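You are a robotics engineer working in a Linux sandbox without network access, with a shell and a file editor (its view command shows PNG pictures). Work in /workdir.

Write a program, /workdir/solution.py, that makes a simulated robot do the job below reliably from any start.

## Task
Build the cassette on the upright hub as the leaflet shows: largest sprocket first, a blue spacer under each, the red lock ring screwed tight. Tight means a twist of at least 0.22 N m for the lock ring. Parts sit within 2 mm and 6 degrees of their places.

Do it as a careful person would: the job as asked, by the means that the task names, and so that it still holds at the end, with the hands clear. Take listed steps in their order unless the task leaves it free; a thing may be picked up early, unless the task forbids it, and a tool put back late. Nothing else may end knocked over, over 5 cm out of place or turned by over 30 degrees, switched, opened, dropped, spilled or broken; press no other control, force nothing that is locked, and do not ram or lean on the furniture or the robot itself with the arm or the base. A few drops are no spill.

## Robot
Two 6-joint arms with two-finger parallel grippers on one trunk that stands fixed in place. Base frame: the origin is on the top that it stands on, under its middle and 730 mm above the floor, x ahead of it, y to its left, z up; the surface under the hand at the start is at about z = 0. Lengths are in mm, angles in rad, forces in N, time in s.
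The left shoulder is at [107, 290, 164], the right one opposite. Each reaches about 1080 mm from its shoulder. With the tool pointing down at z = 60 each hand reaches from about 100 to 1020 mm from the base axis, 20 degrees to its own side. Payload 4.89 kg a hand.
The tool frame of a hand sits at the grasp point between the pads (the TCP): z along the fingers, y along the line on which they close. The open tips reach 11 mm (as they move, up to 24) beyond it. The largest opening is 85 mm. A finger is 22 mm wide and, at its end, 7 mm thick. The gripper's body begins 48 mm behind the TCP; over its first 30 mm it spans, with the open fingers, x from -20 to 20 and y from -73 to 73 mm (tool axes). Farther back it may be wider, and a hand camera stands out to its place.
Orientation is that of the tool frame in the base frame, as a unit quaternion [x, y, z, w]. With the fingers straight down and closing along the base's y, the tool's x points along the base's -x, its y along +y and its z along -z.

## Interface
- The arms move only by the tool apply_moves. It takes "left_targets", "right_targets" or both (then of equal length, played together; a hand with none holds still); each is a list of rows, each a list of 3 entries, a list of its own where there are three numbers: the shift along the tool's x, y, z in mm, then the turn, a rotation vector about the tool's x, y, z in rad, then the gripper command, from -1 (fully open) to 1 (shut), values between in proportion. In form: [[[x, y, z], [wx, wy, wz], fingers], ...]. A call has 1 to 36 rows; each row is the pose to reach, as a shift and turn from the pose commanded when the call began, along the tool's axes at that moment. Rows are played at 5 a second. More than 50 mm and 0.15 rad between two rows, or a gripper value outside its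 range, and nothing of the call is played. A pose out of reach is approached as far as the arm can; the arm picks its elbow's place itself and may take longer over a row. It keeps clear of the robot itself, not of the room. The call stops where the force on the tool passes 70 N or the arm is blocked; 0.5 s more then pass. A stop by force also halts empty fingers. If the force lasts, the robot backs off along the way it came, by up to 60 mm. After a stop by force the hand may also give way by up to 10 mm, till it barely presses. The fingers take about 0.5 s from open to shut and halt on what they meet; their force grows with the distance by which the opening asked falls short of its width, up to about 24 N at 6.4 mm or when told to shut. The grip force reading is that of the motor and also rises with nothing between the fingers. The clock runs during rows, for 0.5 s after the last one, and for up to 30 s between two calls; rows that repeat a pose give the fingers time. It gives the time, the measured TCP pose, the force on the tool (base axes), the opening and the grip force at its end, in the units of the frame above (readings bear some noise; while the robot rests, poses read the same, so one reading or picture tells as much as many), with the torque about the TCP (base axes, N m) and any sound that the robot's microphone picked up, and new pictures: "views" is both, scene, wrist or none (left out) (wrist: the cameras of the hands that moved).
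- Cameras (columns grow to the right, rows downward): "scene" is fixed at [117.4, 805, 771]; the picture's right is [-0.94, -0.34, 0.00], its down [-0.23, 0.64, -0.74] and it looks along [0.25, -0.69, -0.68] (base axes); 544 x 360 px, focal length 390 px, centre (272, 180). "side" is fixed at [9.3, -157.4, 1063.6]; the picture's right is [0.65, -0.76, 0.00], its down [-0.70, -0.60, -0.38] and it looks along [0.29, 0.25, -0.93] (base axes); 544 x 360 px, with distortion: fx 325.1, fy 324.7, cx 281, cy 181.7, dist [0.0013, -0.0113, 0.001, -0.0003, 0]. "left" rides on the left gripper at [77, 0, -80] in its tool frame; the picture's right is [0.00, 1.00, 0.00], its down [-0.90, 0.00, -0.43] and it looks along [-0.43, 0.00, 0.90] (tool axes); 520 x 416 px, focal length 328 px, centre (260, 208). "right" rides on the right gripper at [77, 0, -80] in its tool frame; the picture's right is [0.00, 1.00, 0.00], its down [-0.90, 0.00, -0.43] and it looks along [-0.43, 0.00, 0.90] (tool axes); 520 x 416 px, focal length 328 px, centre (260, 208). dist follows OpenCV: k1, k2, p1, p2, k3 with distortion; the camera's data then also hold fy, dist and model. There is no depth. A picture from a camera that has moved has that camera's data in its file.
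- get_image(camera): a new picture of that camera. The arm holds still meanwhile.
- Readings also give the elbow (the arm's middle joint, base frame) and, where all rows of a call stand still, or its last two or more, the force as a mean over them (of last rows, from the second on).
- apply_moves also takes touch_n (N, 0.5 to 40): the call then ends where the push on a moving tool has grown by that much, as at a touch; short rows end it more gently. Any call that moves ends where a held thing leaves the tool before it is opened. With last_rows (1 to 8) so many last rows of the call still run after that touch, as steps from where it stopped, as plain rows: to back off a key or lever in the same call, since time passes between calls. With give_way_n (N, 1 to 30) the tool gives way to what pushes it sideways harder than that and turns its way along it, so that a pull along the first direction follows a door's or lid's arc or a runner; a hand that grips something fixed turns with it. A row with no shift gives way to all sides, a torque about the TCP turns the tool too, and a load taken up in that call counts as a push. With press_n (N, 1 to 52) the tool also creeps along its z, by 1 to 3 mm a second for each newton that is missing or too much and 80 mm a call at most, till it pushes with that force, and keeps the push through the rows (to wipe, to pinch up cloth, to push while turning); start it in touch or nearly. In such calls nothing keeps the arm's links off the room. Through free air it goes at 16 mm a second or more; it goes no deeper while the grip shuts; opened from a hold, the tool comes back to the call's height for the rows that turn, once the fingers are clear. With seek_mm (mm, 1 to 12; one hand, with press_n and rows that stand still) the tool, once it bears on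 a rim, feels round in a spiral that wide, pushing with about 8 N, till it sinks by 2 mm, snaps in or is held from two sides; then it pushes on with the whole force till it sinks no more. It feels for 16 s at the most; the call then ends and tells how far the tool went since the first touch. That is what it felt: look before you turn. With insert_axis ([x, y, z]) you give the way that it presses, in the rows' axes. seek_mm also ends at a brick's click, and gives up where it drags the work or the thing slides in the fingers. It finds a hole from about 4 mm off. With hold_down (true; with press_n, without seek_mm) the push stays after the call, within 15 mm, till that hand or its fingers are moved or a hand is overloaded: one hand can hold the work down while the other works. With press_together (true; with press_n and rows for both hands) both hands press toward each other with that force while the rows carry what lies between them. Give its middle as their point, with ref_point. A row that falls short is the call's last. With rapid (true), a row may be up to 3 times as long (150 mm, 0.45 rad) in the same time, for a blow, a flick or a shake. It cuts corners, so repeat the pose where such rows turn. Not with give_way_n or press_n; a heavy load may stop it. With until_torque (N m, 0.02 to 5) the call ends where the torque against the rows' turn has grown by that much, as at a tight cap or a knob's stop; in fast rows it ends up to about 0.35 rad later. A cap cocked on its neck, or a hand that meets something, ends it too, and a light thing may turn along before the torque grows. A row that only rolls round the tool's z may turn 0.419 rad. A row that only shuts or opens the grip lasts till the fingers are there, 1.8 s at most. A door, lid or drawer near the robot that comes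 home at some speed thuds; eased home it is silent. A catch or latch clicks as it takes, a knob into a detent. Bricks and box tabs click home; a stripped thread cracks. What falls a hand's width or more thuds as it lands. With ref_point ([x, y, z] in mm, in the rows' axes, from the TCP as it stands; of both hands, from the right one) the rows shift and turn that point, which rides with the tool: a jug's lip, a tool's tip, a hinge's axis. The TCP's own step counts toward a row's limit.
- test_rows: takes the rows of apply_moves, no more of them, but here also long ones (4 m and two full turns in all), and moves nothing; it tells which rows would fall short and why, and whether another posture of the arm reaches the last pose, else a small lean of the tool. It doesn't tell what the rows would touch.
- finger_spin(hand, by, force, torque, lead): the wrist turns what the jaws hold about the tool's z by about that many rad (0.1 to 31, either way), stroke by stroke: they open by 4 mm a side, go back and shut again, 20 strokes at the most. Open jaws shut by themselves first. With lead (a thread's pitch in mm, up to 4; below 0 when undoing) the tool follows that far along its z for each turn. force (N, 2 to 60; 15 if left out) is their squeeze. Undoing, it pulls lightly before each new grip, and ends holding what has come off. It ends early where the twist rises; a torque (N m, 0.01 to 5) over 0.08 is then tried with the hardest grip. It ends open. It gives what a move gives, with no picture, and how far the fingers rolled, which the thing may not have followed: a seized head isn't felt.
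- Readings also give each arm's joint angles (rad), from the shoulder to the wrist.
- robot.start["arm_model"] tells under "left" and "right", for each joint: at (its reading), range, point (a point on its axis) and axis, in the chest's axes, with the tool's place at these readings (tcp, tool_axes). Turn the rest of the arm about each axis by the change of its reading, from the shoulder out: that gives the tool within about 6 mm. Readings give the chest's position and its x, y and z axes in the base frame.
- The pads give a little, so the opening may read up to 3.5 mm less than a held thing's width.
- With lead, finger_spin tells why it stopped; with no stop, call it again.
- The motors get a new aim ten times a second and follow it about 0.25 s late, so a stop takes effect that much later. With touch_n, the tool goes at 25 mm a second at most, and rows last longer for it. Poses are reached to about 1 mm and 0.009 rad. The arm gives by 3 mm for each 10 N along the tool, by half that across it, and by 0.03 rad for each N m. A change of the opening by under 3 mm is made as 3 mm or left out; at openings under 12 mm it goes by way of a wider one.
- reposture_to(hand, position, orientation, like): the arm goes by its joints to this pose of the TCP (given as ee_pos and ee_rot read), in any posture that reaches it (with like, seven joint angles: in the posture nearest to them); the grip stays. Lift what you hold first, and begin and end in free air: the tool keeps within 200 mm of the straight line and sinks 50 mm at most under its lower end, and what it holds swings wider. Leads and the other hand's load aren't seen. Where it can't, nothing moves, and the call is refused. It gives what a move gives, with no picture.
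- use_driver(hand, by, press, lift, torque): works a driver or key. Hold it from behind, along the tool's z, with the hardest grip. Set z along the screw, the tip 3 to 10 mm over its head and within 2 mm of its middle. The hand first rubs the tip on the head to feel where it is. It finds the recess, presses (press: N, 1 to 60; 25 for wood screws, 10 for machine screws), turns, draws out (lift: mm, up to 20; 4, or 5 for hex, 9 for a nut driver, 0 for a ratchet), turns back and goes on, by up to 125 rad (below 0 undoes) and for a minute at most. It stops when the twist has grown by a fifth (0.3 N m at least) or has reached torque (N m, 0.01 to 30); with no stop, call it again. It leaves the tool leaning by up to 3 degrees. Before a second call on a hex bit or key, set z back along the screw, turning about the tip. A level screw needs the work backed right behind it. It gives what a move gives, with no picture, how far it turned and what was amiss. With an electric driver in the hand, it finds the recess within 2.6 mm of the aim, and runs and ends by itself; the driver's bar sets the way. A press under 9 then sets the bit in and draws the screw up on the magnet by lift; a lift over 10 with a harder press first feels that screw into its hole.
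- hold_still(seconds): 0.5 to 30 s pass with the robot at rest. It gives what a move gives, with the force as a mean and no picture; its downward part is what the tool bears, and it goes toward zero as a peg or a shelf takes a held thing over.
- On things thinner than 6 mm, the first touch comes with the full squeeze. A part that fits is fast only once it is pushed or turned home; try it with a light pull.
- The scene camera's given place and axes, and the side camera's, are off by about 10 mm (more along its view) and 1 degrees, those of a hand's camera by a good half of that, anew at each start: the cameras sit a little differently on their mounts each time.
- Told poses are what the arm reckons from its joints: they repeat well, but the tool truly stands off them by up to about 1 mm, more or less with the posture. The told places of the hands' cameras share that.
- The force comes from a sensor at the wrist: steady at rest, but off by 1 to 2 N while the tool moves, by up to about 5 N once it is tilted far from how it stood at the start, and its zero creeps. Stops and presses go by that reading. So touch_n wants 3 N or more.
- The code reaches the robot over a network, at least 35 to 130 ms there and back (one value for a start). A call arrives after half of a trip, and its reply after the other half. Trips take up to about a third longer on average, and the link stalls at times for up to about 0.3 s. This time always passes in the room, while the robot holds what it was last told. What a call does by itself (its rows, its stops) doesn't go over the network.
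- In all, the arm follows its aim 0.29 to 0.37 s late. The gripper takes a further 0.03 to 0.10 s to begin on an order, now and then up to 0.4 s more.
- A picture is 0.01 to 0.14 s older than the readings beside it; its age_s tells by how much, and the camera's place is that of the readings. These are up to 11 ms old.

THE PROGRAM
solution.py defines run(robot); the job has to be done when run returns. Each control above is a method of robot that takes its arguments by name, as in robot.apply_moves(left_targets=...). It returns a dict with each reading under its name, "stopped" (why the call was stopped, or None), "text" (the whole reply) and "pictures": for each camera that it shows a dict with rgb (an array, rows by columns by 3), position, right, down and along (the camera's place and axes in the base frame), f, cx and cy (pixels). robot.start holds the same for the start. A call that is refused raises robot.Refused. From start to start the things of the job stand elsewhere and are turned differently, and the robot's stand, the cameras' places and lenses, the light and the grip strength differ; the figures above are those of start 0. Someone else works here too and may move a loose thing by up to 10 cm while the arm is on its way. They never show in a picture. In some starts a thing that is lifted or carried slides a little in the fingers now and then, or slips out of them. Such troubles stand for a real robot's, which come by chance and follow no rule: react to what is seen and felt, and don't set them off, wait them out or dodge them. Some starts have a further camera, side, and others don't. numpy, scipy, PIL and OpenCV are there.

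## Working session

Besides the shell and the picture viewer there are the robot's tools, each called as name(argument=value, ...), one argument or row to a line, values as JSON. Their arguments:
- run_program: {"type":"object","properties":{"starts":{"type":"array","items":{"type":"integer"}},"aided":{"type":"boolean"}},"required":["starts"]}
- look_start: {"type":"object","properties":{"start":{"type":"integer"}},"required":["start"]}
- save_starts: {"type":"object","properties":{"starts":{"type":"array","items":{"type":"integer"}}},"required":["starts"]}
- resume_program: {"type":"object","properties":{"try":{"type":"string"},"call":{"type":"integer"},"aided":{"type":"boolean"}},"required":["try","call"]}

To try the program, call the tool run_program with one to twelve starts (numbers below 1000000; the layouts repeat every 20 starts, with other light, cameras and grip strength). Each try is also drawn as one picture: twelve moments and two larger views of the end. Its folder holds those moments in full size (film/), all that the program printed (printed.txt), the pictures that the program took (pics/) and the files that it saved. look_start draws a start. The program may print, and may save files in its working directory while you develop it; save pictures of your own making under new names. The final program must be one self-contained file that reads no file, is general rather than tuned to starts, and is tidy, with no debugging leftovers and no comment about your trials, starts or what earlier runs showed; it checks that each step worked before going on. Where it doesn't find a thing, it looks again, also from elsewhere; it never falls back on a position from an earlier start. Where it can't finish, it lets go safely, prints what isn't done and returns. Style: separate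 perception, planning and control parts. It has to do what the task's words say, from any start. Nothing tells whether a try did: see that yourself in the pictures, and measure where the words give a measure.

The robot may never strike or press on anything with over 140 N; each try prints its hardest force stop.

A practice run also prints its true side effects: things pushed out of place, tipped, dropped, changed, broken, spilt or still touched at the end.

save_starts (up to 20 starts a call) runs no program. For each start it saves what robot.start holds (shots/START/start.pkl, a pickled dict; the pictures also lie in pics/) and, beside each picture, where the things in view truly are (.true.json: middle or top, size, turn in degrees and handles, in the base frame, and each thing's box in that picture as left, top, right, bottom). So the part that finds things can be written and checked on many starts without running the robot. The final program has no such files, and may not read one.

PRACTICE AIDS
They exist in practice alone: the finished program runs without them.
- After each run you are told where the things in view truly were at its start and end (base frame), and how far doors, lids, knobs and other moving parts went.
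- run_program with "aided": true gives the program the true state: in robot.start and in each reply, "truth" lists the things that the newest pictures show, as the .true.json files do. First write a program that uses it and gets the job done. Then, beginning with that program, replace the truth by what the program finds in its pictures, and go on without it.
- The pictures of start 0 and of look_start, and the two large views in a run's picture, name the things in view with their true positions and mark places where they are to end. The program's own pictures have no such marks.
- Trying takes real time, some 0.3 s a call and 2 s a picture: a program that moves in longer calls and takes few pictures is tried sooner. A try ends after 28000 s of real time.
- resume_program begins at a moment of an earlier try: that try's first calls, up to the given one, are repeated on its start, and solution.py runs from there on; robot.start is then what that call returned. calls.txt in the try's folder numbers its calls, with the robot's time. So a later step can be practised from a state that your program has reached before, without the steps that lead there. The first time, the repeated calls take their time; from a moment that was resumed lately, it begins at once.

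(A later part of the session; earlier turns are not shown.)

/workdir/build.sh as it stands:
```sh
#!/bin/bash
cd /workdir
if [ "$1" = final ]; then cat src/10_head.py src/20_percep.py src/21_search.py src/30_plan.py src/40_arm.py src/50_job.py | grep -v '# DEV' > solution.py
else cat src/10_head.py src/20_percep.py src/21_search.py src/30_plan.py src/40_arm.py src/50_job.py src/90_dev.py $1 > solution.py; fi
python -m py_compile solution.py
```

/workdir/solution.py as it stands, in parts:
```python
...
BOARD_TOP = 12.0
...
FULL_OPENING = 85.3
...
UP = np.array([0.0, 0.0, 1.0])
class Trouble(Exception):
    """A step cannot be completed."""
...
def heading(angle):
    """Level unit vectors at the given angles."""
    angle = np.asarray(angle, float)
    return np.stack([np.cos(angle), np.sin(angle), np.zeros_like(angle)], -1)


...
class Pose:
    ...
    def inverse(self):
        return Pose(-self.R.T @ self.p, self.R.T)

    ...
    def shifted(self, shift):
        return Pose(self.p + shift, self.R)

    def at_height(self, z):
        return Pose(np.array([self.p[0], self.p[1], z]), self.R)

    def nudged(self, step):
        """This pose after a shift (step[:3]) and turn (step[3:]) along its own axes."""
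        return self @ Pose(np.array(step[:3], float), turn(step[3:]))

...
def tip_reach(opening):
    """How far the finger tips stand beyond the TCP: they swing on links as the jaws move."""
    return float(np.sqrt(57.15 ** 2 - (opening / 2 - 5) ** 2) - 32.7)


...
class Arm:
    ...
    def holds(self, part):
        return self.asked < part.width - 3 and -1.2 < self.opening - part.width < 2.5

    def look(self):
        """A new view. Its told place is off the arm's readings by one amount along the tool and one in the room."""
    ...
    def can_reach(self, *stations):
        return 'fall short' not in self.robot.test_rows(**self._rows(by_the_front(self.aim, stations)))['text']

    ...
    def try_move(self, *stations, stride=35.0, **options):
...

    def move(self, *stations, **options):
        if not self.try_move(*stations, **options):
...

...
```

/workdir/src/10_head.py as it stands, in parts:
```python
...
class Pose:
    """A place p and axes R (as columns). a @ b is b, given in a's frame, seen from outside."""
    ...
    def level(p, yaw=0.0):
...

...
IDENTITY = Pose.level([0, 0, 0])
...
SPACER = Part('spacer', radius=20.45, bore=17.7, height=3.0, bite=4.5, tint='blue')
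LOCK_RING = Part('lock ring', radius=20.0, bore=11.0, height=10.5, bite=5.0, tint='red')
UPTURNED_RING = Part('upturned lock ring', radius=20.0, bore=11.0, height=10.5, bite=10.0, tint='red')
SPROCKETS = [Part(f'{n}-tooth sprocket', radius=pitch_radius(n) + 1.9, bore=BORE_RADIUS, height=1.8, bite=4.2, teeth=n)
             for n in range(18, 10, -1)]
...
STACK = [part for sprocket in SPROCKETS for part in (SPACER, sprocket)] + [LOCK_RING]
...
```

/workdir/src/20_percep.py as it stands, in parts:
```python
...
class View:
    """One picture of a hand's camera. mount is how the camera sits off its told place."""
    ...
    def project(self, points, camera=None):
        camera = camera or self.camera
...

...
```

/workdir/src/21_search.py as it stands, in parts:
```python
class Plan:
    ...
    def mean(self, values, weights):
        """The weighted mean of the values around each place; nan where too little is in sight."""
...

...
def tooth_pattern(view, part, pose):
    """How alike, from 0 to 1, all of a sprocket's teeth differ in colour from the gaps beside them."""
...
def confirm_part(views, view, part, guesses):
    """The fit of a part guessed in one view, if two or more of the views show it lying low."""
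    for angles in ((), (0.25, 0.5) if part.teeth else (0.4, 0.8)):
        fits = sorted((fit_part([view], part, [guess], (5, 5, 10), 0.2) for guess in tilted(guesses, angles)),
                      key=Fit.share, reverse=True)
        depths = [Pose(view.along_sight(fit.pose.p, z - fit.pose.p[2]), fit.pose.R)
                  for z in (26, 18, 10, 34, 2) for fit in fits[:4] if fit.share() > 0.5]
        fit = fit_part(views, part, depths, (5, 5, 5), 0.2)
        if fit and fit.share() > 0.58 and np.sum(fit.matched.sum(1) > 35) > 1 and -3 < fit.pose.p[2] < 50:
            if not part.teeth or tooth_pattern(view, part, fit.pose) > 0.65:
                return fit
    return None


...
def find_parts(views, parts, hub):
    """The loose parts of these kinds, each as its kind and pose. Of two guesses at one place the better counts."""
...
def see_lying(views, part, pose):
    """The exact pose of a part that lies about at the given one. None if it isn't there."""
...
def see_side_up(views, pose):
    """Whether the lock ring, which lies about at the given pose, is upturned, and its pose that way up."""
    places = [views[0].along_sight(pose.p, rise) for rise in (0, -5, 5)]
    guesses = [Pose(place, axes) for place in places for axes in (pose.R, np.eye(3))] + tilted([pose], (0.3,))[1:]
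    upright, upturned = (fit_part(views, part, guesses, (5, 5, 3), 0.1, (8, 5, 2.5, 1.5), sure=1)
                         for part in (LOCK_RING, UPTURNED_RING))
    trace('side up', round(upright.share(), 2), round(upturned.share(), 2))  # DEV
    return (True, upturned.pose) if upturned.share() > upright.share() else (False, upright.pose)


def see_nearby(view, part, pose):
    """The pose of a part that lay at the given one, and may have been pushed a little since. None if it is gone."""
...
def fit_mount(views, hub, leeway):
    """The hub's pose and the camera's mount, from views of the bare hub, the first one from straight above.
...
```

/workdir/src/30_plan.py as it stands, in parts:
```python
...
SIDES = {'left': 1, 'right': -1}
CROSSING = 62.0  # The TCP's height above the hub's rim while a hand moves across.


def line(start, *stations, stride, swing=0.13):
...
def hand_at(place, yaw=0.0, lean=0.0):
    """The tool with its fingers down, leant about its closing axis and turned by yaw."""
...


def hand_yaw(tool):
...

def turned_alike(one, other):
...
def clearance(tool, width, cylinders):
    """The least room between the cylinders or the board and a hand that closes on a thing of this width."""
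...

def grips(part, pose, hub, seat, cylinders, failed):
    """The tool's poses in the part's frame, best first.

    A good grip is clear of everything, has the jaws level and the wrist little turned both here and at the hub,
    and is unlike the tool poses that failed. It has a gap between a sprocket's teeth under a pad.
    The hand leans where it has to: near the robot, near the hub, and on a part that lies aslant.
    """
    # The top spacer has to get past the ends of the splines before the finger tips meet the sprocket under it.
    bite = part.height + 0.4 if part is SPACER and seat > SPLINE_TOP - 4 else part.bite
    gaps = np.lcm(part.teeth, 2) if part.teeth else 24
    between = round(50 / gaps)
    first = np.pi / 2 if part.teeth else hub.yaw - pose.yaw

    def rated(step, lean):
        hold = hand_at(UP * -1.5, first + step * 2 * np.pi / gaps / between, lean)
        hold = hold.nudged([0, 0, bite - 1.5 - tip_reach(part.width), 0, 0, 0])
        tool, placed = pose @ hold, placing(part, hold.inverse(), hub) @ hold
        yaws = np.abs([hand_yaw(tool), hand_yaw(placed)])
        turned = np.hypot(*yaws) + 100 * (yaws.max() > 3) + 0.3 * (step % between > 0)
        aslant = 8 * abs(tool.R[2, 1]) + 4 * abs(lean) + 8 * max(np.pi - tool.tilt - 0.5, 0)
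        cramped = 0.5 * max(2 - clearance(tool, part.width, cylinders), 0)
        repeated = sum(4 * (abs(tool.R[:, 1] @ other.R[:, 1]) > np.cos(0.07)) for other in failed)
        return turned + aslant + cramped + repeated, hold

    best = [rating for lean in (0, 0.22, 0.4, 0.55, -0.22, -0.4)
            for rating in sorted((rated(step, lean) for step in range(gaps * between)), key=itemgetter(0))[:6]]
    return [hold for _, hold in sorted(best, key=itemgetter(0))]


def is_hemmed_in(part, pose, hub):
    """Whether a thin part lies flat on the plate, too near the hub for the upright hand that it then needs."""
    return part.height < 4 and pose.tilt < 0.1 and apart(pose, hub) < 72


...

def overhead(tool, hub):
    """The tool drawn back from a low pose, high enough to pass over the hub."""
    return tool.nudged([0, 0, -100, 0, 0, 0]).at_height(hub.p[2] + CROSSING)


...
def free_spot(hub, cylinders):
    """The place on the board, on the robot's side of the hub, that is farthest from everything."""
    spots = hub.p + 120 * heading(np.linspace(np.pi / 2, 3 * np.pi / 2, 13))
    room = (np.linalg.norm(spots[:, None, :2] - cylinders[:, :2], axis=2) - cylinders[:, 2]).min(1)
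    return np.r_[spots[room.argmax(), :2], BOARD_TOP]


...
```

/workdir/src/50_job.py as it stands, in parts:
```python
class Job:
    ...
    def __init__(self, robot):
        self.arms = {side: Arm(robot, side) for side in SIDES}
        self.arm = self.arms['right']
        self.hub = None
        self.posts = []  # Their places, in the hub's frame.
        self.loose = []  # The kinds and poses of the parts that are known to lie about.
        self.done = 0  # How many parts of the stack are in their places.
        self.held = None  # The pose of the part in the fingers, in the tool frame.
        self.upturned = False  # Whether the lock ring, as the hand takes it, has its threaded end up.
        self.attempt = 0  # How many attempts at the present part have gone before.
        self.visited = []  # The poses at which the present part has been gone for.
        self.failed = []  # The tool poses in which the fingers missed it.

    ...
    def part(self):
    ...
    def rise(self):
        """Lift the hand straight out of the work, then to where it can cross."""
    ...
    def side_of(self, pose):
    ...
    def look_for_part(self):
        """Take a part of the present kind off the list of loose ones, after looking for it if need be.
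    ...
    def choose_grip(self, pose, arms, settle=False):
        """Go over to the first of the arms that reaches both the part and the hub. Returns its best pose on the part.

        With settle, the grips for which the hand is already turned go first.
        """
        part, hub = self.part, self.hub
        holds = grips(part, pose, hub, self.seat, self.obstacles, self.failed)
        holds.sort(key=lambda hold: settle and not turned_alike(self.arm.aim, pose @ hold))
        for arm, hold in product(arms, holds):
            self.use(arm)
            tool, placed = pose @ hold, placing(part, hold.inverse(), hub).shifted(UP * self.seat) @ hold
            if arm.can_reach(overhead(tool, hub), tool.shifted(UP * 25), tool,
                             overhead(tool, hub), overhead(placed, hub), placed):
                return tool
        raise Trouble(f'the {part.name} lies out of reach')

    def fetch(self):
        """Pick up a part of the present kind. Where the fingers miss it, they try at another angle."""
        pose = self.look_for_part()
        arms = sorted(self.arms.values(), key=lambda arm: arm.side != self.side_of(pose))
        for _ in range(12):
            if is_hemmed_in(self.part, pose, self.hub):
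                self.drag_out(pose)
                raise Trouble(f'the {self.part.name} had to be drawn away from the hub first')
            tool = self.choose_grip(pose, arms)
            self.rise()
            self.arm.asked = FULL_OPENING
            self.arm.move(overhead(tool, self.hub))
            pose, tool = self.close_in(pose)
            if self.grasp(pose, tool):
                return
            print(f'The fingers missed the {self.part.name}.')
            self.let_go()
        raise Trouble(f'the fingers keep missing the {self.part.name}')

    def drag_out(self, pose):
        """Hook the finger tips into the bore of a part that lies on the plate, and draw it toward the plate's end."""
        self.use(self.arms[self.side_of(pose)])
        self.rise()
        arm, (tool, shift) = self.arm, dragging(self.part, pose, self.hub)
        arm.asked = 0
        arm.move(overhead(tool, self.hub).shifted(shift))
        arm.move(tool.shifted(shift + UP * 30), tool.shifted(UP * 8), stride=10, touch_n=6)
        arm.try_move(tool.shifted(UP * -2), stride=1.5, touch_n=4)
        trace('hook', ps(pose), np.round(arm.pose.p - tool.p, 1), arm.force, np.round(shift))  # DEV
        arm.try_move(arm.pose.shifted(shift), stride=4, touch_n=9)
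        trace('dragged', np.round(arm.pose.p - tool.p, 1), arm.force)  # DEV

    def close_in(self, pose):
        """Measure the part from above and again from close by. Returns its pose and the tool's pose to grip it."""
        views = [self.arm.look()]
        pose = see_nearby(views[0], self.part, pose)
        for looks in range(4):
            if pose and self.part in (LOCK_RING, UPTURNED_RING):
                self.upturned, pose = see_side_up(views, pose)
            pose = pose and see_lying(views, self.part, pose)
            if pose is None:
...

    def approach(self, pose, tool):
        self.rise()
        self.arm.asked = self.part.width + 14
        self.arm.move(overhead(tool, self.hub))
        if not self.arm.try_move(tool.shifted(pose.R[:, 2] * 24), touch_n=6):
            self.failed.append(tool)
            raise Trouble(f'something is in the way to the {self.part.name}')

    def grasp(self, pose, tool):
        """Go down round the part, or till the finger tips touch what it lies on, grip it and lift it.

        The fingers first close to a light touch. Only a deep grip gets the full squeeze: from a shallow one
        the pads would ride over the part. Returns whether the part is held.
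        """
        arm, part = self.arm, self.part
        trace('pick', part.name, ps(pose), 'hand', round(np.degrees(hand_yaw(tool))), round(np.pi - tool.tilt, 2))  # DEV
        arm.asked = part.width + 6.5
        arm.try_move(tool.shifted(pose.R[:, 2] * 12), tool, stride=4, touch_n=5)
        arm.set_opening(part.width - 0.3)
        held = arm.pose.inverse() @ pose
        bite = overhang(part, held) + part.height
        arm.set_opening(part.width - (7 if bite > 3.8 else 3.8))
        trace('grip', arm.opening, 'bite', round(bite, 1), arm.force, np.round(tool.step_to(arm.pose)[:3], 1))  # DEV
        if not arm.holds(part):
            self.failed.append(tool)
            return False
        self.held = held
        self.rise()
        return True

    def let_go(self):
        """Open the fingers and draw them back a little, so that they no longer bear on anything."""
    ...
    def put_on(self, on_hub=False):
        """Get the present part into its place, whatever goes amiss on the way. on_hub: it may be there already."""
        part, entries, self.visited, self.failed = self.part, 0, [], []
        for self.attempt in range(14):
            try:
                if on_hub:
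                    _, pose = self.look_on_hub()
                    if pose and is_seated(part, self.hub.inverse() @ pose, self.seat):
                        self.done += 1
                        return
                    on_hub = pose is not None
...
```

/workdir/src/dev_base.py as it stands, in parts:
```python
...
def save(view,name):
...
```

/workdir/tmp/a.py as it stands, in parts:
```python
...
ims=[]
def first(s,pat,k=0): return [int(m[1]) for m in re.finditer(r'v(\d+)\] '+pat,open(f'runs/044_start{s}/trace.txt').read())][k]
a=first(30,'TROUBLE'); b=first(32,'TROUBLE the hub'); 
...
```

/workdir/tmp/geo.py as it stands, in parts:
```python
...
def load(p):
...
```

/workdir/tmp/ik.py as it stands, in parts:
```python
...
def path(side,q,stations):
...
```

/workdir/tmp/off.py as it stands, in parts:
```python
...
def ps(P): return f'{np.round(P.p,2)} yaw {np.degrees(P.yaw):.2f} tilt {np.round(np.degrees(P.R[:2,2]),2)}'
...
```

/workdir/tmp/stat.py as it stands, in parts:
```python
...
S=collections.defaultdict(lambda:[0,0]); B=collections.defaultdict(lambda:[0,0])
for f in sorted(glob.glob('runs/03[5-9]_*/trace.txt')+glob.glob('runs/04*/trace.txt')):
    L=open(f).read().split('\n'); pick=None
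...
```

```bash
cd /workdir; python tmp/seq.py runs/045_start610009 470 760 all; sed -n '440,460p' runs/045_start610009/calls.txt; head -3 runs/045_start610009/calls.txt; wc -l runs/045_start610009/calls.txt; cat tmp/off.py | head -60
```

```text
476_L 695.5 [333 222 276] 0 | 480_L 695.8 [351 235 165] 0 | 487_L 696.2 [313  98 270] -10 | 490_L 696.4 [259 107 248] -9 | 498_L 701.3 [259 108 258] -10 | 577_R 770.0 [334  97 399] 0 | 579_R 770.1 [257  97 257] 0 | 583_R 788.2 [346 -27 380] 0 | 586_R 790.5 [ 377 -167  379] 0 | 589_R 797.0 [ 346 -297  380] 0 | 593_R 804.3 [ 241 -225  275] -18 | 597_R 809.2 [ 241 -224  145] -18 | 604_R 819.2 [312  98 266] 0 | 607_R 819.8 [257  97 244] 0 | 613_R 820.1 [257  97 257] 0 | 618_L 820.5 [355 224 380] 0 | 622_L 820.7 [385 365 380] 0 | 625_L 820.9 [355 494 380] 0 | 628_L 821.1 [351 316 282] 0 | 632_L 821.4 [348 316 158] 0 | 639_L 821.9 [313  97 270] -10 | 642_L 825.4 [258 108 248] -10 | 649_L 825.9 [258 108 258] -11 | 728_R 890.7 [333  98 400] 0 | 730_R 891.6 [258  97 258] 0 | 734_R 895.4 [347 -26 379] 0 | 737_R 903.2 [ 377 -166  379] 0 | 740_R 913.1 [ 346 -296  380] 0 | 743_R 916.9 [253 -83 275] 37 | 748_R 925.1 [ 288 -110  146] 70 | 755_R 934.2 [320 114 267] -49 | 758_R 936.8 [285 154 245] -49 | 
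440 666.9 s test_rows
441 669.2 s apply_moves
442 670.6 s apply_moves
443 671.9 s apply_moves
444 674.2 s apply_moves
445 676.0 s apply_moves
446 676.1 s get_image
447 677.4 s apply_moves
448 678.6 s apply_moves
449 678.7 s get_image
450 680.2 s apply_moves
451 687.9 s apply_moves
452 689.7 s apply_moves
453 691.0 s apply_moves
454 692.4 s apply_moves
455 693.7 s apply_moves
456 693.8 s get_image
457 694.2 s test_rows
458 694.3 s test_rows
459 694.4 s test_rows
460 694.4 s test_rows
1 2.1 s apply_moves
2 4.6 s apply_moves
3 4.7 s test_rows
781 runs/045_start610009/calls.txt
import sys,pickle,glob,os
sys.path.insert(0,'tmp')
from geo import gam,mont,crop
for f in sorted(glob.glob('src/[123]0_*.py'))+sorted(glob.glob('src/2[1-9]_*.py')): exec(compile(open(f).read(),f,'exec'))
def ps(P): return f'{np.round(P.p,2)} yaw {np.degrees(P.yaw):.2f} tilt {np.round(np.degrees(P.R[:2,2]),2)}'
np.set_printoptions(suppress=True,linewidth=200)
def V(run,n,offset=0.0):
    run=glob.glob(f'runs/{run:03d}_*')[0] if isinstance(run,int) else run
    d=pickle.load(open(f'{run}/v_{n}.pkl','rb'))
    v=View(d['pic'],d['opening'],Pose(**d['mount']),offset); v.extra=d.get('extra'); return v
def overlay(v,items,u=260,w=260,h=110,s=3,g=.7):
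    im=np.ascontiguousarray(gam(crop(v.rgb,u,w,h,s),g))
    for C,P in items:
        for c in C:
            pts,q,n,vis,fo=locate_edges(v,c,P,1.5); uv=v.project(P.apply(pts)); e=((uv-q)*n).sum(1)
            for (a,b),vi,f,ee in zip((uv-.5-[u-h,w-h])*s,vis,fo,e):
                if vi: cv2.circle(im,(int(a*16),int(b*16)),14,(0,255,0) if f and abs(ee)<.9 else (255,0,0),-1,cv2.LINE_AA,4)
    return im
```

```bash
cd /workdir; python - <<'E'
from PIL import Image,ImageDraw
d='runs/045_start480015/pics/'
W=Image.new('RGB',(1560,832))
for k,n in enumerate((596,600,621,626,772,777)):
    im=Image.open(f'{d}{n}_left.png').convert('RGB'); ImageDraw.Draw(im).text((5,5),f'{n}',fill='yellow'); W.paste(im,(k%3*520,k//3*416))
W.save('tmp/m480.png')
E
```

```text
(no output)
```

View /workdir/tmp/m480.png

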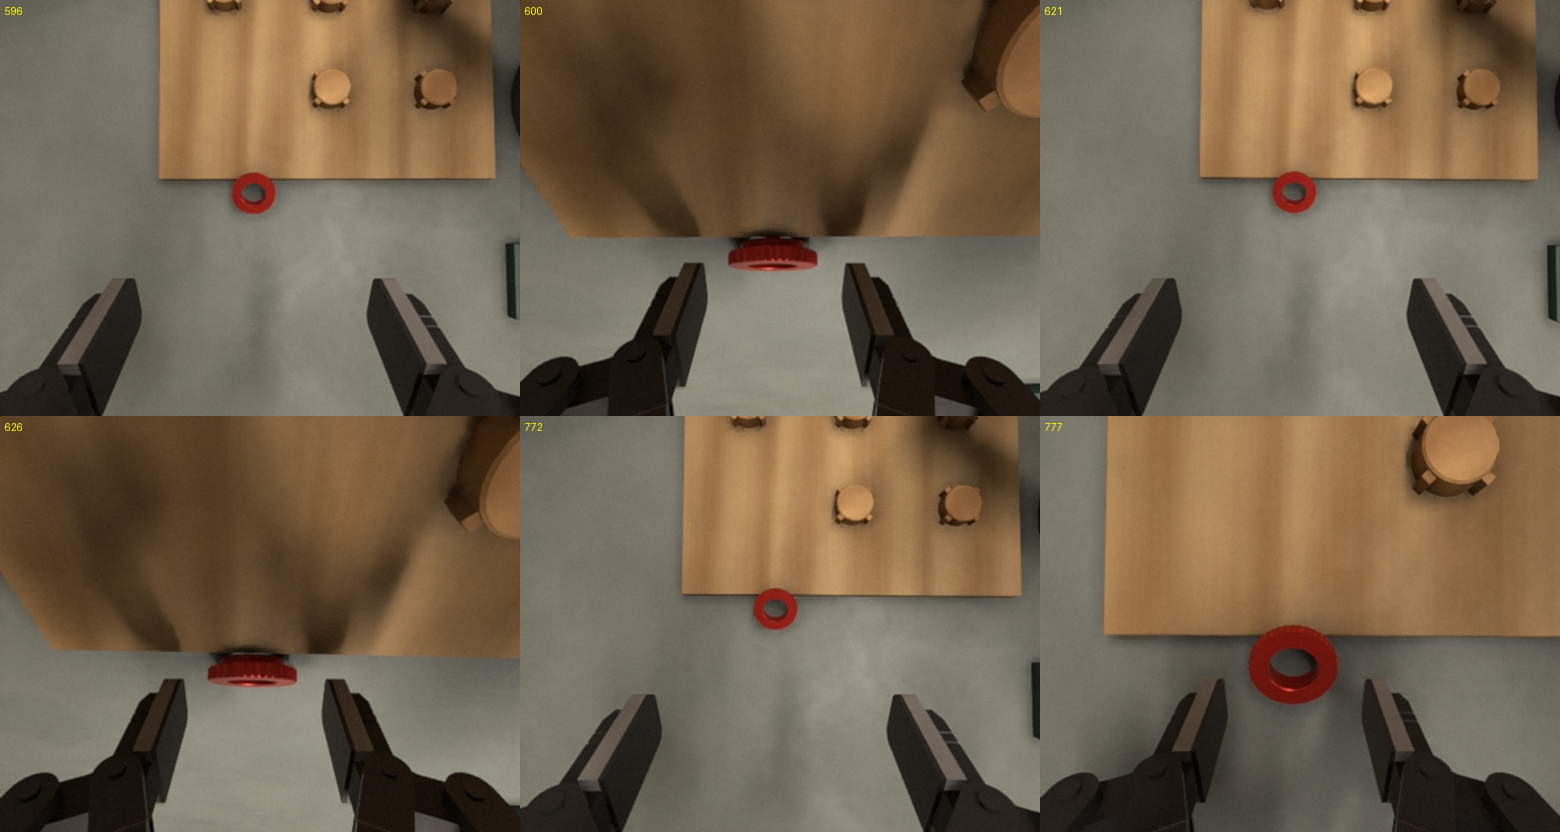

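```bash
cd /workdir; cat > tmp/replay.py <<'E'
trace=lambda *a:None
exec(open('tmp/off.py').read())
import json,re
from PIL import Image
def P(d,n,opening=85.3,mount=IDENTITY):
    f=glob.glob(f'{d}/pics/{n:03d}_*.json')[0]; j=json.load(open(f)); j['rgb']=np.array(Image.open(f[:-4]+'png').convert('RGB'))
    return View(j,opening,mount)
def numbers(d,side): return sorted(int(os.path.basename(f).split('_')[0]) for f in glob.glob(f'{d}/pics/*_{side}.json'))
def calib(d,side,hub):
    ns=[n for n in numbers(d,side) if n>0]; ns=ns[1:6] if side=='right' else ns[:5]
    return fit_mount([P(d,n) for n in ns],hub,0)
E
cat > tmp/t1.py <<'E'
exec(open('tmp/replay.py').read())
trace=lambda *a:print('   ',*a)
hub=Pose.level([335,95,133],-np.pi/2)
d='runs/045_start480015'; hub,m=calib(d,'left',hub)
vs=[P(d,n,mount=m) for n in (612,615,618)]
found=find_parts(vs,[LOCK_RING],hub); print([(k.name,ps(p)) for k,p in found]); pose=found[0][1]
for n in (596,621,697,772):
    v=P(d,n,mount=m); p=see_nearby(v,LOCK_RING,pose); print(n,ps(p)); u,q=see_side_up([v],p); print('  ',u,ps(q))
    r=see_lying([v],UPTURNED_RING if u else LOCK_RING,q); print('  ',r and ps(r))
d='runs/045_start610009'; hub,m=calib(d,'left',hub)
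vs=[P(d,n,mount=m) for n in (618,622,625)]
found=find_parts(vs,[SPACER,SPROCKETS[-2],SPROCKETS[-1],LOCK_RING],hub); [print(k.name,ps(p)) for k,p in found]
E
OMP_NUM_THREADS=1 python tmp/t1.py
```

```text
    mount [335.38  94.97 133.  ] yaw -89.88 tilt [0. 0.] 0.61 [ 1.158 -4.697 -4.438 -0.011  0.007 -0.003]
[('lock ring', '[384.31 509.85  14.67] yaw 0.00 tilt [ 0.42 26.73]')]
596 [384.59 508.6   11.71] yaw -0.04 tilt [ 0.62 26.45]
    side up 0.99 1.0
   True [384.52 504.2   13.19] yaw 0.00 tilt [  0.01 -16.84]
   [384.55 504.16  14.1 ] yaw 0.02 tilt [  0.14 -17.74]
621 [384.84 508.68  11.94] yaw -0.15 tilt [ 1.06 26.71]
    side up 0.99 1.0
   True [384.65 504.22  13.65] yaw 0.00 tilt [ -0.64 -17.41]
   [384.65 504.2   14.64] yaw -0.00 tilt [ -0.7  -18.27]
697 [384.9  508.49  12.3 ] yaw -0.00 tilt [ 0.46 26.76]
    side up 0.97 0.97
   True [384.67 504.03  13.83] yaw 0.00 tilt [ -1.31 -17.07]
   [384.66 504.01  14.78] yaw 0.01 tilt [ -1.3  -17.93]
772 [384.78 508.68  12.38] yaw 0.01 tilt [ 0.4  26.77]
    side up 0.98 0.99
   True [384.51 504.27  13.97] yaw 0.00 tilt [ -1.45 -16.7 ]
   [384.51 504.25  14.94] yaw 0.01 tilt [ -1.44 -17.57]
    mount [334.35  94.5  133.  ] yaw -89.66 tilt [0. 0.] 0.59 [ 3.819  1.615 -4.565 -0.001  0.002  0.002]
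spacer [409.2  324.35  27.37] yaw 0.34 tilt [ 6.   -2.09]
lock ring [428.99 442.57  23.05] yaw 0.77 tilt [-7.92 -0.6 ]
```

```bash
cd /workdir; awk '{print $4}' runs/045_start610009/calls.txt | sed -n '440,720p' | uniq -c | awk '{printf "%s%s ", $1, substr($2,1,1)}'; echo; cat > tmp/t2.py <<'E'
exec(open('tmp/replay.py').read())
hub=Pose.level([335,95,133],-np.pi/2)
d='runs/045_start610009'; print(numbers(d,'left')[:14],numbers(d,'right')[:14]); hub,m=calib(d,'left',hub)
for ns in ((618,622,625),numbers(d,'left')[5:8]):
    vs=[P(d,n,mount=m) for n in ns]
    found=find_parts(vs,[SPACER,*SPROCKETS,LOCK_RING],hub); [print(k.name,ps(p)) for k,p in found]
hub,m=calib(d,'right',hub)
for ns in ((583,586,589),(734,737,740),numbers(d,'right')[6:9]):
    vs=[P(d,n,mount=m) for n in ns]
    found=find_parts(vs,[SPACER,*SPROCKETS,LOCK_RING],hub); print(ns); [print(k.name,ps(p)) for k,p in found]
E
OMP_NUM_THREADS=1 python tmp/t2.py
```

```text
1t 5a 1g 2a 1g 6a 1g 36t 2a 36t 2a 1t 1a 1g 1a 1g 1a 1t 1a 1g 1t 1a 1g 1t 1a 1g 1t 1a 1g 1t 2a 1g 1t 5a 1g 2a 1g 5a 1g 2a 1t 1a 1g 1t 1a 1g 1t 1a 1g 1t 1a 1g 1t 2a 1g 1t 5a 1g 2a 1g 5a 1g 36t 2a 36t 2a 1t 1a 1g 1a 1g 1a 1t 1a 1g 1t 1a 1g 1t 1a 1g 1t 1a 1g 1t 2a 1g 1t 5a 1g 2a 1g 5a 1g 2a 
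[0, 43, 47, 50, 54, 57, 65, 69, 72, 88, 97, 116, 119, 129] [0, 6, 9, 13, 16, 20, 23, 32, 35, 38, 135, 139, 147, 150]
spacer [409.2  324.36  27.37] yaw 0.34 tilt [ 6.02 -2.1 ]
lock ring [428.95 442.55  23.2 ] yaw 0.87 tilt [-8.4  -1.14]
13-tooth sprocket [174.54 315.23  35.53] yaw 4.85 tilt [ 3.67 -0.5 ]
spacer [312.65 414.09  28.42] yaw 0.05 tilt [-3.91  1.84]
spacer [313.07 324.12  28.09] yaw 0.12 tilt [-3.63  0.9 ]
spacer [313.85 234.15  27.39] yaw -0.15 tilt [1.17 2.18]
spacer [217.91 323.62  27.49] yaw 0.05 tilt [-3.49  1.41]
spacer [217.74 413.7   28.08] yaw 0.00 tilt [-2.34  2.16]
spacer [218.63 233.52  27.46] yaw 0.04 tilt [-2.59  0.52]
spacer [408.44 324.76  26.73] yaw 0.01 tilt [0.6  2.27]
lock ring [428.79 442.89  21.96] yaw -0.02 tilt [ 1.36 -0.96]
spacer [409.1  234.72  27.01] yaw -0.02 tilt [ 3.68 -0.49]
18-tooth sprocket [416.93 -39.57  25.91] yaw 10.49 tilt [ 0.18 -0.34]
11-tooth sprocket [315.21 -40.25  25.69] yaw -2.89 tilt [-0.53 -0.33]
11-tooth sprocket [602.66 434.96   9.35] yaw 9.05 tilt [6.22 9.41]
(583, 586, 589)
12-tooth sprocket [ 314.05 -248.26   25.69] yaw 11.98 tilt [0.2  0.02]
11-tooth sprocket [313.86 -38.46  25.3 ] yaw -3.78 tilt [-0.56  0.62]
(734, 737, 740)
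11-tooth sprocket [314.16 -38.46  25.34] yaw -3.68 tilt [-0.02  0.49]
[23, 32, 35]
spacer [314.35 236.36  27.66] yaw -0.02 tilt [0.97 2.54]
spacer [409.17 236.23  27.54] yaw -0.01 tilt [0.61 2.  ]
12-tooth sprocket [ 314.   -248.78   24.83] yaw 11.80 tilt [ 0.12 -0.21]
18-tooth sprocket [416.05 -38.24  25.69] yaw 9.96 tilt [-0.74  0.36]
11-tooth sprocket [314.02 -38.21  25.76] yaw -3.82 tilt [-0.47  0.29]
14-tooth sprocket [ 416.27 -143.27   25.3 ] yaw 3.79 tilt [-0.68 -0.44]
15-tooth sprocket [ 314.05 -143.31   26.09] yaw 8.95 tilt [ 0.1  -1.01]
17-tooth sprocket [ 212.03 -143.5    25.66] yaw -9.50 tilt [-0.25 -0.54]
13-tooth sprocket [211.6  -38.29  24.73] yaw -4.88 tilt [-0.23  0.6 ]
16-tooth sprocket [ 416.18 -248.4    25.71] yaw -11.06 tilt [ 0.03 -1.33]
```

```bash
cd /workdir; cat > tmp/t2.py <<'E'
exec(open('tmp/replay.py').read())
hub=Pose.level([335,95,133],-np.pi/2)
d='runs/045_start610009'; hub,m=calib(d,'left',hub); ims=[]
for ns,kinds in (((65,69,72),[SPACER,*SPROCKETS,LOCK_RING]),((618,622,625),[SPACER,SPROCKETS[-1],LOCK_RING])):
    vs=[P(d,n,mount=m) for n in ns]
    found=find_parts(vs,kinds,hub); print(ns); [print(k.name,ps(p)) for k,p in found if k.teeth]
    for v in vs:
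        im=np.ascontiguousarray(gam(v.rgb,.8))
        for k,p in found:
            u=v.project(p.p)
            if np.all(np.abs(u)<2000): cv2.putText(im,k.name[:2],(int(u[0])-10,int(u[1])+5),0,.5,(0,255,0),1)
        ims.append(im)
Image.fromarray(np.vstack([np.hstack(ims[:3]),np.hstack(ims[3:])])).save('tmp/m610.png')
E
OMP_NUM_THREADS=1 python tmp/t2.py
```

```text
(65, 69, 72)
12-tooth sprocket [565.63 451.65   8.48] yaw -7.36 tilt [20.93 -7.01]
(618, 622, 625)
```

View /workdir/tmp/m610.png

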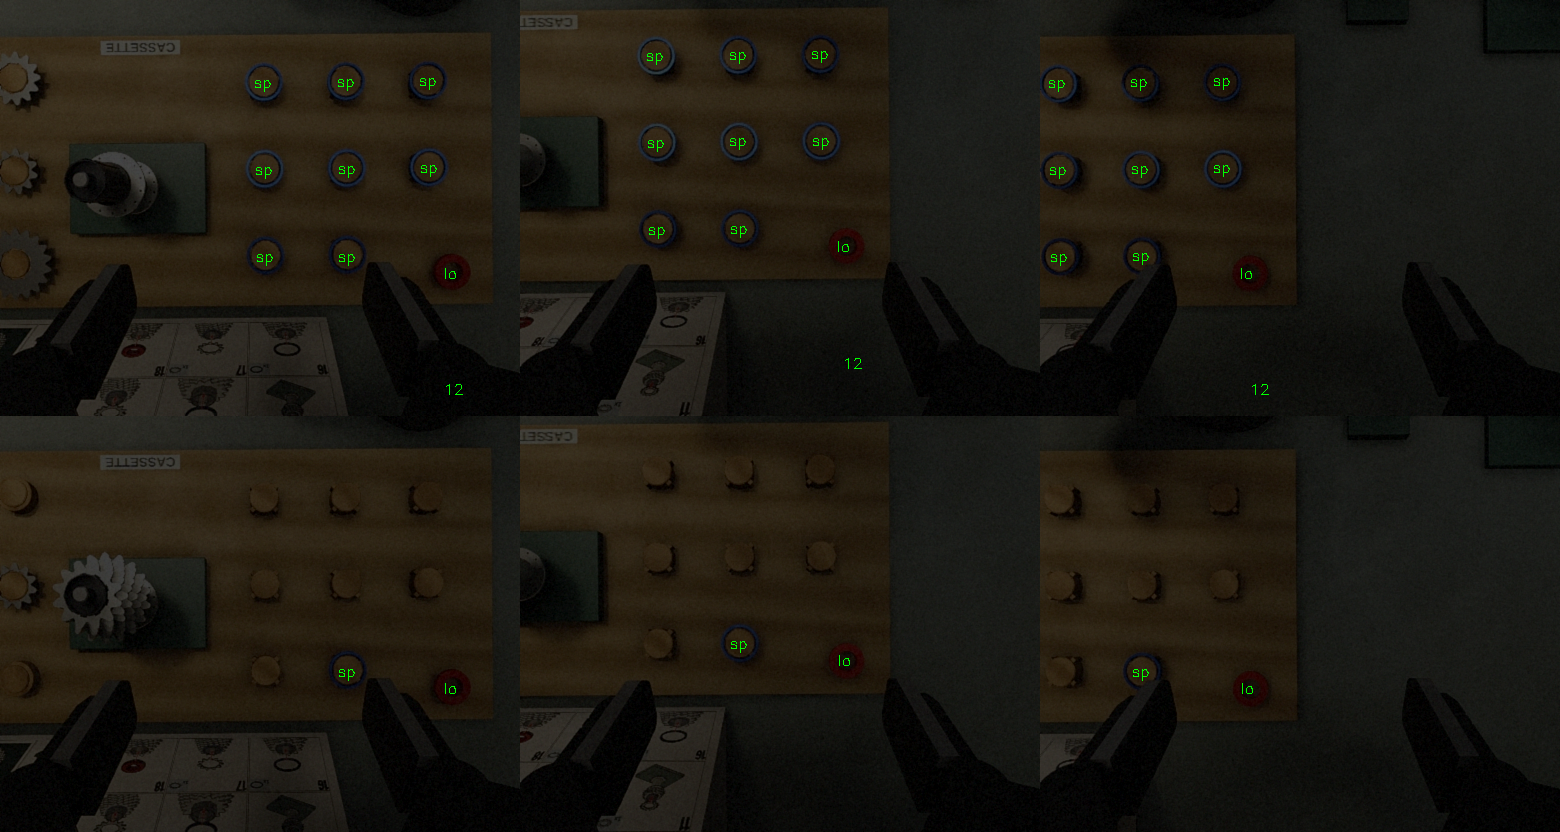

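```bash
cd /workdir; cat > tmp/t3.py <<'E'
exec(open('tmp/replay.py').read())
part_of=int(sys.argv[1])
def report(tag,vs,kinds,hub):
    out=[]
    for k,p in find_parts(vs,kinds,hub):
        if k.teeth:
            t=sorted((tooth_pattern(v,k,p) for v in vs),reverse=True)
            out.append(f'{k.teeth}{np.round(p.p).astype(int).tolist()}:{t[0]:.2f},{t[1]:.2f}' if t[1]<.8 else str(k.teeth))
    print(tag,round(float(vs[0].rgb.mean())),*out,flush=True)
jobs=[]
for d in sorted(glob.glob('runs/045_*')): jobs.append(('pics',d))
for d in sorted(glob.glob('runs/04[34]_*')+glob.glob('runs/038_*')): jobs.append(('pk',d))
for kind,d in jobs[part_of::2]:
    if kind=='pics':
        s=int(d.split('start')[1])%20; hub0=Pose.level([335+50*(s in(2,4,6,8)),95-50*(s in (2,8)),133],-np.pi/2)
        for side in ('right','left'):
            r=calib(d,side,hub0)
            if not r: print(d,side,'no calib'); continue
            ns=[n for n in numbers(d,side) if n>0]; ns=ns[6:9] if side=='right' else ns[5:8]
            report(d[5:]+side[0],[P(d,n,mount=r[1]) for n in ns],SPROCKETS,r[0])
    else:
        lines=[l for l in open(d+'/trace.txt') if ' survey ' in l and 'False' in l][2:]; seen=set()
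        for l in lines:
            n=int(re.search(r'v(\d+)\]',l).group(1)); done=int(re.search(r'#(\d+)',l).group(1))
            if done in seen or not STACK[done].teeth or STACK[done].name[:2]+'[' not in l: continue
            seen.add(done); vs=[V(d,k) for k in (n-2,n-1,n)]
            report(f'{d[5:]} v{n}',vs,[STACK[done]],Pose(**vs[0].extra['hub']))
E
(OMP_NUM_THREADS=1 python tmp/t3.py 0 > tmp/t3_0.txt 2>&1 & OMP_NUM_THREADS=1 python tmp/t3.py 1 > tmp/t3_1.txt 2>&1; wait); cat tmp/t3_?.txt
```

```text
045_start150007r 104 12 16 13 17 15 14 11 18
045_start150007l 105
045_start370012r 104 12 17 18 14 15 11 16 13
045_start370012l 116
045_start500002r 123 12 15 16 14 18 11 13 17
045_start500002l 133
045_start610009r 110 12 11 14 15 18 16 17 13
045_start610009l 18 12[566, 452, 8]:0.84,0.33
045_start720013r 91 12 15 16 18 14 13 17 11
045_start720013l 113
045_start830001r 110 18 14 16 12 11 15 17 13
045_start830001l 133
038_start28 v33 100 18 17
038_start28 v71 109 17 16
038_start28 v103 98 16
038_start31 v33 134 18 17
038_start31 v65 142 17 16
038_start31 v98 126 16 15
038_start33 v33 100 18 17
038_start33 v62 106 17 16
038_start33 v119 100 16
043_start28 v63 109 15 14
043_start28 v137 95 13
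043_start28 v177 101 12
043_start31 v73 130 14 13
043_start31 v91 137 13 12
043_start33 v64 104 15 14
043_start33 v103 92 13 12
044_start28 v30 100 18 17
044_start31 v33 140 18
044_start31 v68 133 17 16
044_start31 v101 128 16
045_start260010r 129 12 14 16 18 15 11 17 13
045_start260010l 135
045_start480015r 100 18 14 11 12 16 15 13 17
045_start480015l 119
045_start590008r 124 12 18 15 14 16 13 11 17
045_start590008l 144
045_start700005r 103 12 16 18 14 17 15 11 13
045_start700005l 90
045_start810019r 133 12 18 16 15 14 11 17 13
045_start810019l 124
045_start940004r 106 12 14 17 15 16 13 18 11
045_start940004l 119
038_start30 v33 92 18 17
038_start30 v65 96 17 16
038_start30 v118 97 16 15
038_start32 v33 112 18 17
038_start32 v95 102 17 16
038_start32 v127 102 16 15 15
038_start34 v33 103 18 17
038_start34 v71 110 17 16
038_start34 v106 107 16
043_start30 v138 91 12 11
043_start30 v159 93 11 12[175, 76, 19]:0.51,0.20
043_start32 v31 107 18 17
043_start32 v72 104 15 14
043_start32 v107 112 14 13
043_start32 v131 103 13 12
043_start32 v157 107 11[321, -38, 27]:0.78,0.49
043_start34 v61 114 15 14
043_start34 v85 105 14
043_start34 v113 112 13 12
043_start34 v134 106 12 11
043_start34 v183 114 11
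044_start32 v30 105 18 17
044_start32 v57 102 17 16
```

```bash
cd /workdir; python - <<'E'
def sub(f,a,b):
    s=open(f).read(); assert s.count(a)==1,(f,a,s.count(a)); open(f,'w').write(s.replace(a,b))
def between(f,a,b,new):
    s=open(f).read(); i=s.index(a); j=s.index(b,i); open(f,'w').write(s[:i]+new+s[j:])
# perception
sub('src/21_search.py',"if not part.teeth or tooth_pattern(view, part, fit.pose) > 0.65:",
    "if not part.teeth or sum(tooth_pattern(other, part, fit.pose) > 0.6 for other in views) > 1:")
sub('src/21_search.py','''    """Whether the lock ring, which lies about at the given pose, is upturned, and its pose that way up."""
''','''    """Whether the lock ring, which lies about at the given pose, is upturned, and its pose that way up.

    It takes two views: in a single one, the ring has the same outline when it is upturned and tilted the other way.
    """
''')
# planning
P='src/30_plan.py'
sub(P,"CROSSING = 62.0  # The TCP's height above the hub's rim while a hand moves across.\n",
"""CROSSING = 62.0  # The TCP's height above the hub's rim while a hand moves across.
ASTRIDE = 32.0  # The opening at which the finger tips stand on a part's face, on both sides of its bore.
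""")
sub(P,"def grips(part, pose, hub, seat, cylinders, failed):","def grips(part, pose, hub, seat, cylinders, tried):")
sub(P,"and is unlike the tool poses that failed. It has","and is unlike the grips that were tried. It has")
sub(P,"repeated = sum(4 * (abs(tool.R[:, 1] @ other.R[:, 1]) > np.cos(0.07)) for other in failed)",
      "repeated = sum(4 * (abs(hold.R[:, 1] @ other.R[:, 1]) > np.cos(0.07)) for other in tried)")
between(P,"def is_hemmed_in(","def overhead(",'''def room_around(places, cylinders):
    return (np.linalg.norm(places[..., None, :2] - cylinders[:, :2], axis=-1) - cylinders[:, 2]).min(-1)


def roomier(part, pose, hub, cylinders):
    """The pose of a flat part once it is turned somewhat, and slid in a free line to where an upright hand has room."""
    lengths = np.arange(0, 61, 5)
    places = pose.p + heading(np.arange(24) * np.pi / 12)[:, None] * lengths[:, None]
    room = room_around(places, cylinders[cylinders[:, 3] > pose.p[2]]) - part.radius
    blocked = np.minimum.accumulate(room, 1) < min(room[0, 0], 0) - 1
    room = np.minimum(room, np.linalg.norm((places - hub.p)[..., :2], axis=-1) - 85)
    merit = np.minimum(room, 18) - 0.05 * lengths - 100 * blocked
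    return Pose.level(places.reshape(-1, 3)[merit.argmax()], pose.yaw + 0.5)


def presses(pose, goal, cylinders):
    """The tool's poses in a flat part's frame, best first, with the finger tips on its face to take it to the goal."""
    def rated(yaw, lean):
        hold = hand_at(np.zeros(3), yaw, lean).nudged([11 * np.sign(lean), 0, -tip_reach(ASTRIDE), 0, 0, 0])
        turned = max(abs(hand_yaw(end @ hold)) for end in (pose, goal))
        cramped = max(2 - min(clearance(end @ hold, ASTRIDE, cylinders) for end in (pose, goal)), 0)
        return turned + 100 * (turned > 2.8) + 4 * abs(lean) + 0.5 * cramped, hold

    ratings = [rated(yaw, lean) for yaw in np.arange(18) * np.pi / 9 for lean in (0, 0.3, -0.3, 0.55, -0.55)]
    return [hold for _, hold in sorted(ratings, key=itemgetter(0))[:20]]


''')
sub(P,'''    room = (np.linalg.norm(spots[:, None, :2] - cylinders[:, :2], axis=2) - cylinders[:, 2]).min(1)
    return np.r_[spots[room.argmax(), :2], BOARD_TOP]''','''    return np.r_[spots[room_around(spots, cylinders).argmax(), :2], BOARD_TOP]''')
# control
J='src/50_job.py'
sub(J,"self.failed = []  # The tool poses in which the fingers missed it.","self.tried = []  # The grips that have been tried on it, as tool poses in its frame.")
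sub(J,"self.obstacles, self.failed)","self.obstacles, self.tried)")
sub(J,"self.visited, self.failed = self.part","self.visited, self.tried = self.part")
between(J,"    def fetch(self):","    def approach(",'''    def fetch(self):
        """Pick up a part of the present kind. Where the fingers miss it, they try at another angle."""
        pose = self.look_for_part()
        arms = sorted(self.arms.values(), key=lambda arm: arm.side != self.side_of(pose))
        for _ in range(12):
            tool = self.choose_grip(pose, arms)
            self.rise()
            self.arm.asked = FULL_OPENING
            self.arm.move(overhead(tool, self.hub))
            pose, tool = self.close_in(pose)
            if self.grasp(pose, tool):
                return
            print(f'The fingers missed the {self.part.name}.')
            self.let_go()
            if self.part.height < 4 and pose.tilt < 0.1:
                pose = self.slide_clear(pose)
        raise Trouble(f'the fingers keep missing the {self.part.name}')

    def slide_clear(self, pose):
        """Press on a thin part that lies flat, turn it and slide it to more room. Returns where it should then lie."""
        arm, goal = self.arm, roomier(self.part, pose, self.hub, self.obstacles)
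        self.rise()
        for hold in presses(pose, goal, self.obstacles):
            tool = pose @ hold
            if arm.can_reach(overhead(tool, self.hub), tool, goal @ hold):
                arm.asked = ASTRIDE
                arm.move(overhead(tool, self.hub))
                arm.move(tool.shifted(UP * 24), touch_n=6)
                arm.try_move(tool.shifted(UP * 6), tool.shifted(UP * -3), stride=3, touch_n=4)
                level = arm.pose.p[2] - 1.8
                trace('press', ps(pose), 'to', ps(goal), 'hand', round(np.degrees(hand_yaw(tool))), round(np.pi - tool.tilt, 2), round(arm.pose.p[2] - tool.p[2], 1), arm.force)  # DEV
                arm.try_move(tool.at_height(level), (goal @ hold).at_height(level), stride=4, touch_n=14)
                trace('slid', np.round(arm.pose.p - (goal @ hold).p, 1), arm.force)  # DEV
                slid = arm.pose @ hold.inverse()
                self.let_go()
                return Pose.level(slid.at_height(pose.p[2]).p, slid.yaw)
        return pose

    def close_in(self, pose):
        """Measure the part from above and again from close by. Returns its pose and the tool's pose to grip it."""
        arm, two_sided = self.arm, self.part in (LOCK_RING, UPTURNED_RING)
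        above = [arm.look()]
        pose = see_nearby(above[0], self.part, pose)
        if pose and two_sided:
            arm.move(arm.aim.shifted([0, -SIDES[arm.side] * 80, 0]))
            above.append(arm.look())
        views = above
        for looks in range(4):
            if pose and two_sided:
                self.upturned, pose = see_side_up(views, pose)
            pose = pose and see_lying(views, self.part, pose)
            if pose is None:
                break
            tool = self.choose_grip(pose, [arm], settle=looks > 1)
            if looks and turned_alike(arm.aim, tool):
                return pose, tool
            self.approach(pose, tool)
            views = above + [arm.look()]
        raise Trouble(f'the {self.part.name} is not where it was')

''')
sub(J,'''            self.failed.append(tool)
            raise Trouble(f'something''','''            self.tried.append(pose.inverse() @ tool)
            raise Trouble(f'something''')
sub(J,'''        if not arm.holds(part):
            self.failed.append(tool)
            return False''','''        self.tried.append(pose.inverse() @ tool)
        if not arm.holds(part):
            return False''')
E
grep -n "failed" src/[1-5]*.py; ./build.sh final; awk 'length>120{print FILENAME": "FNR": "length}' solution.py
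```

```text
(no output)
```

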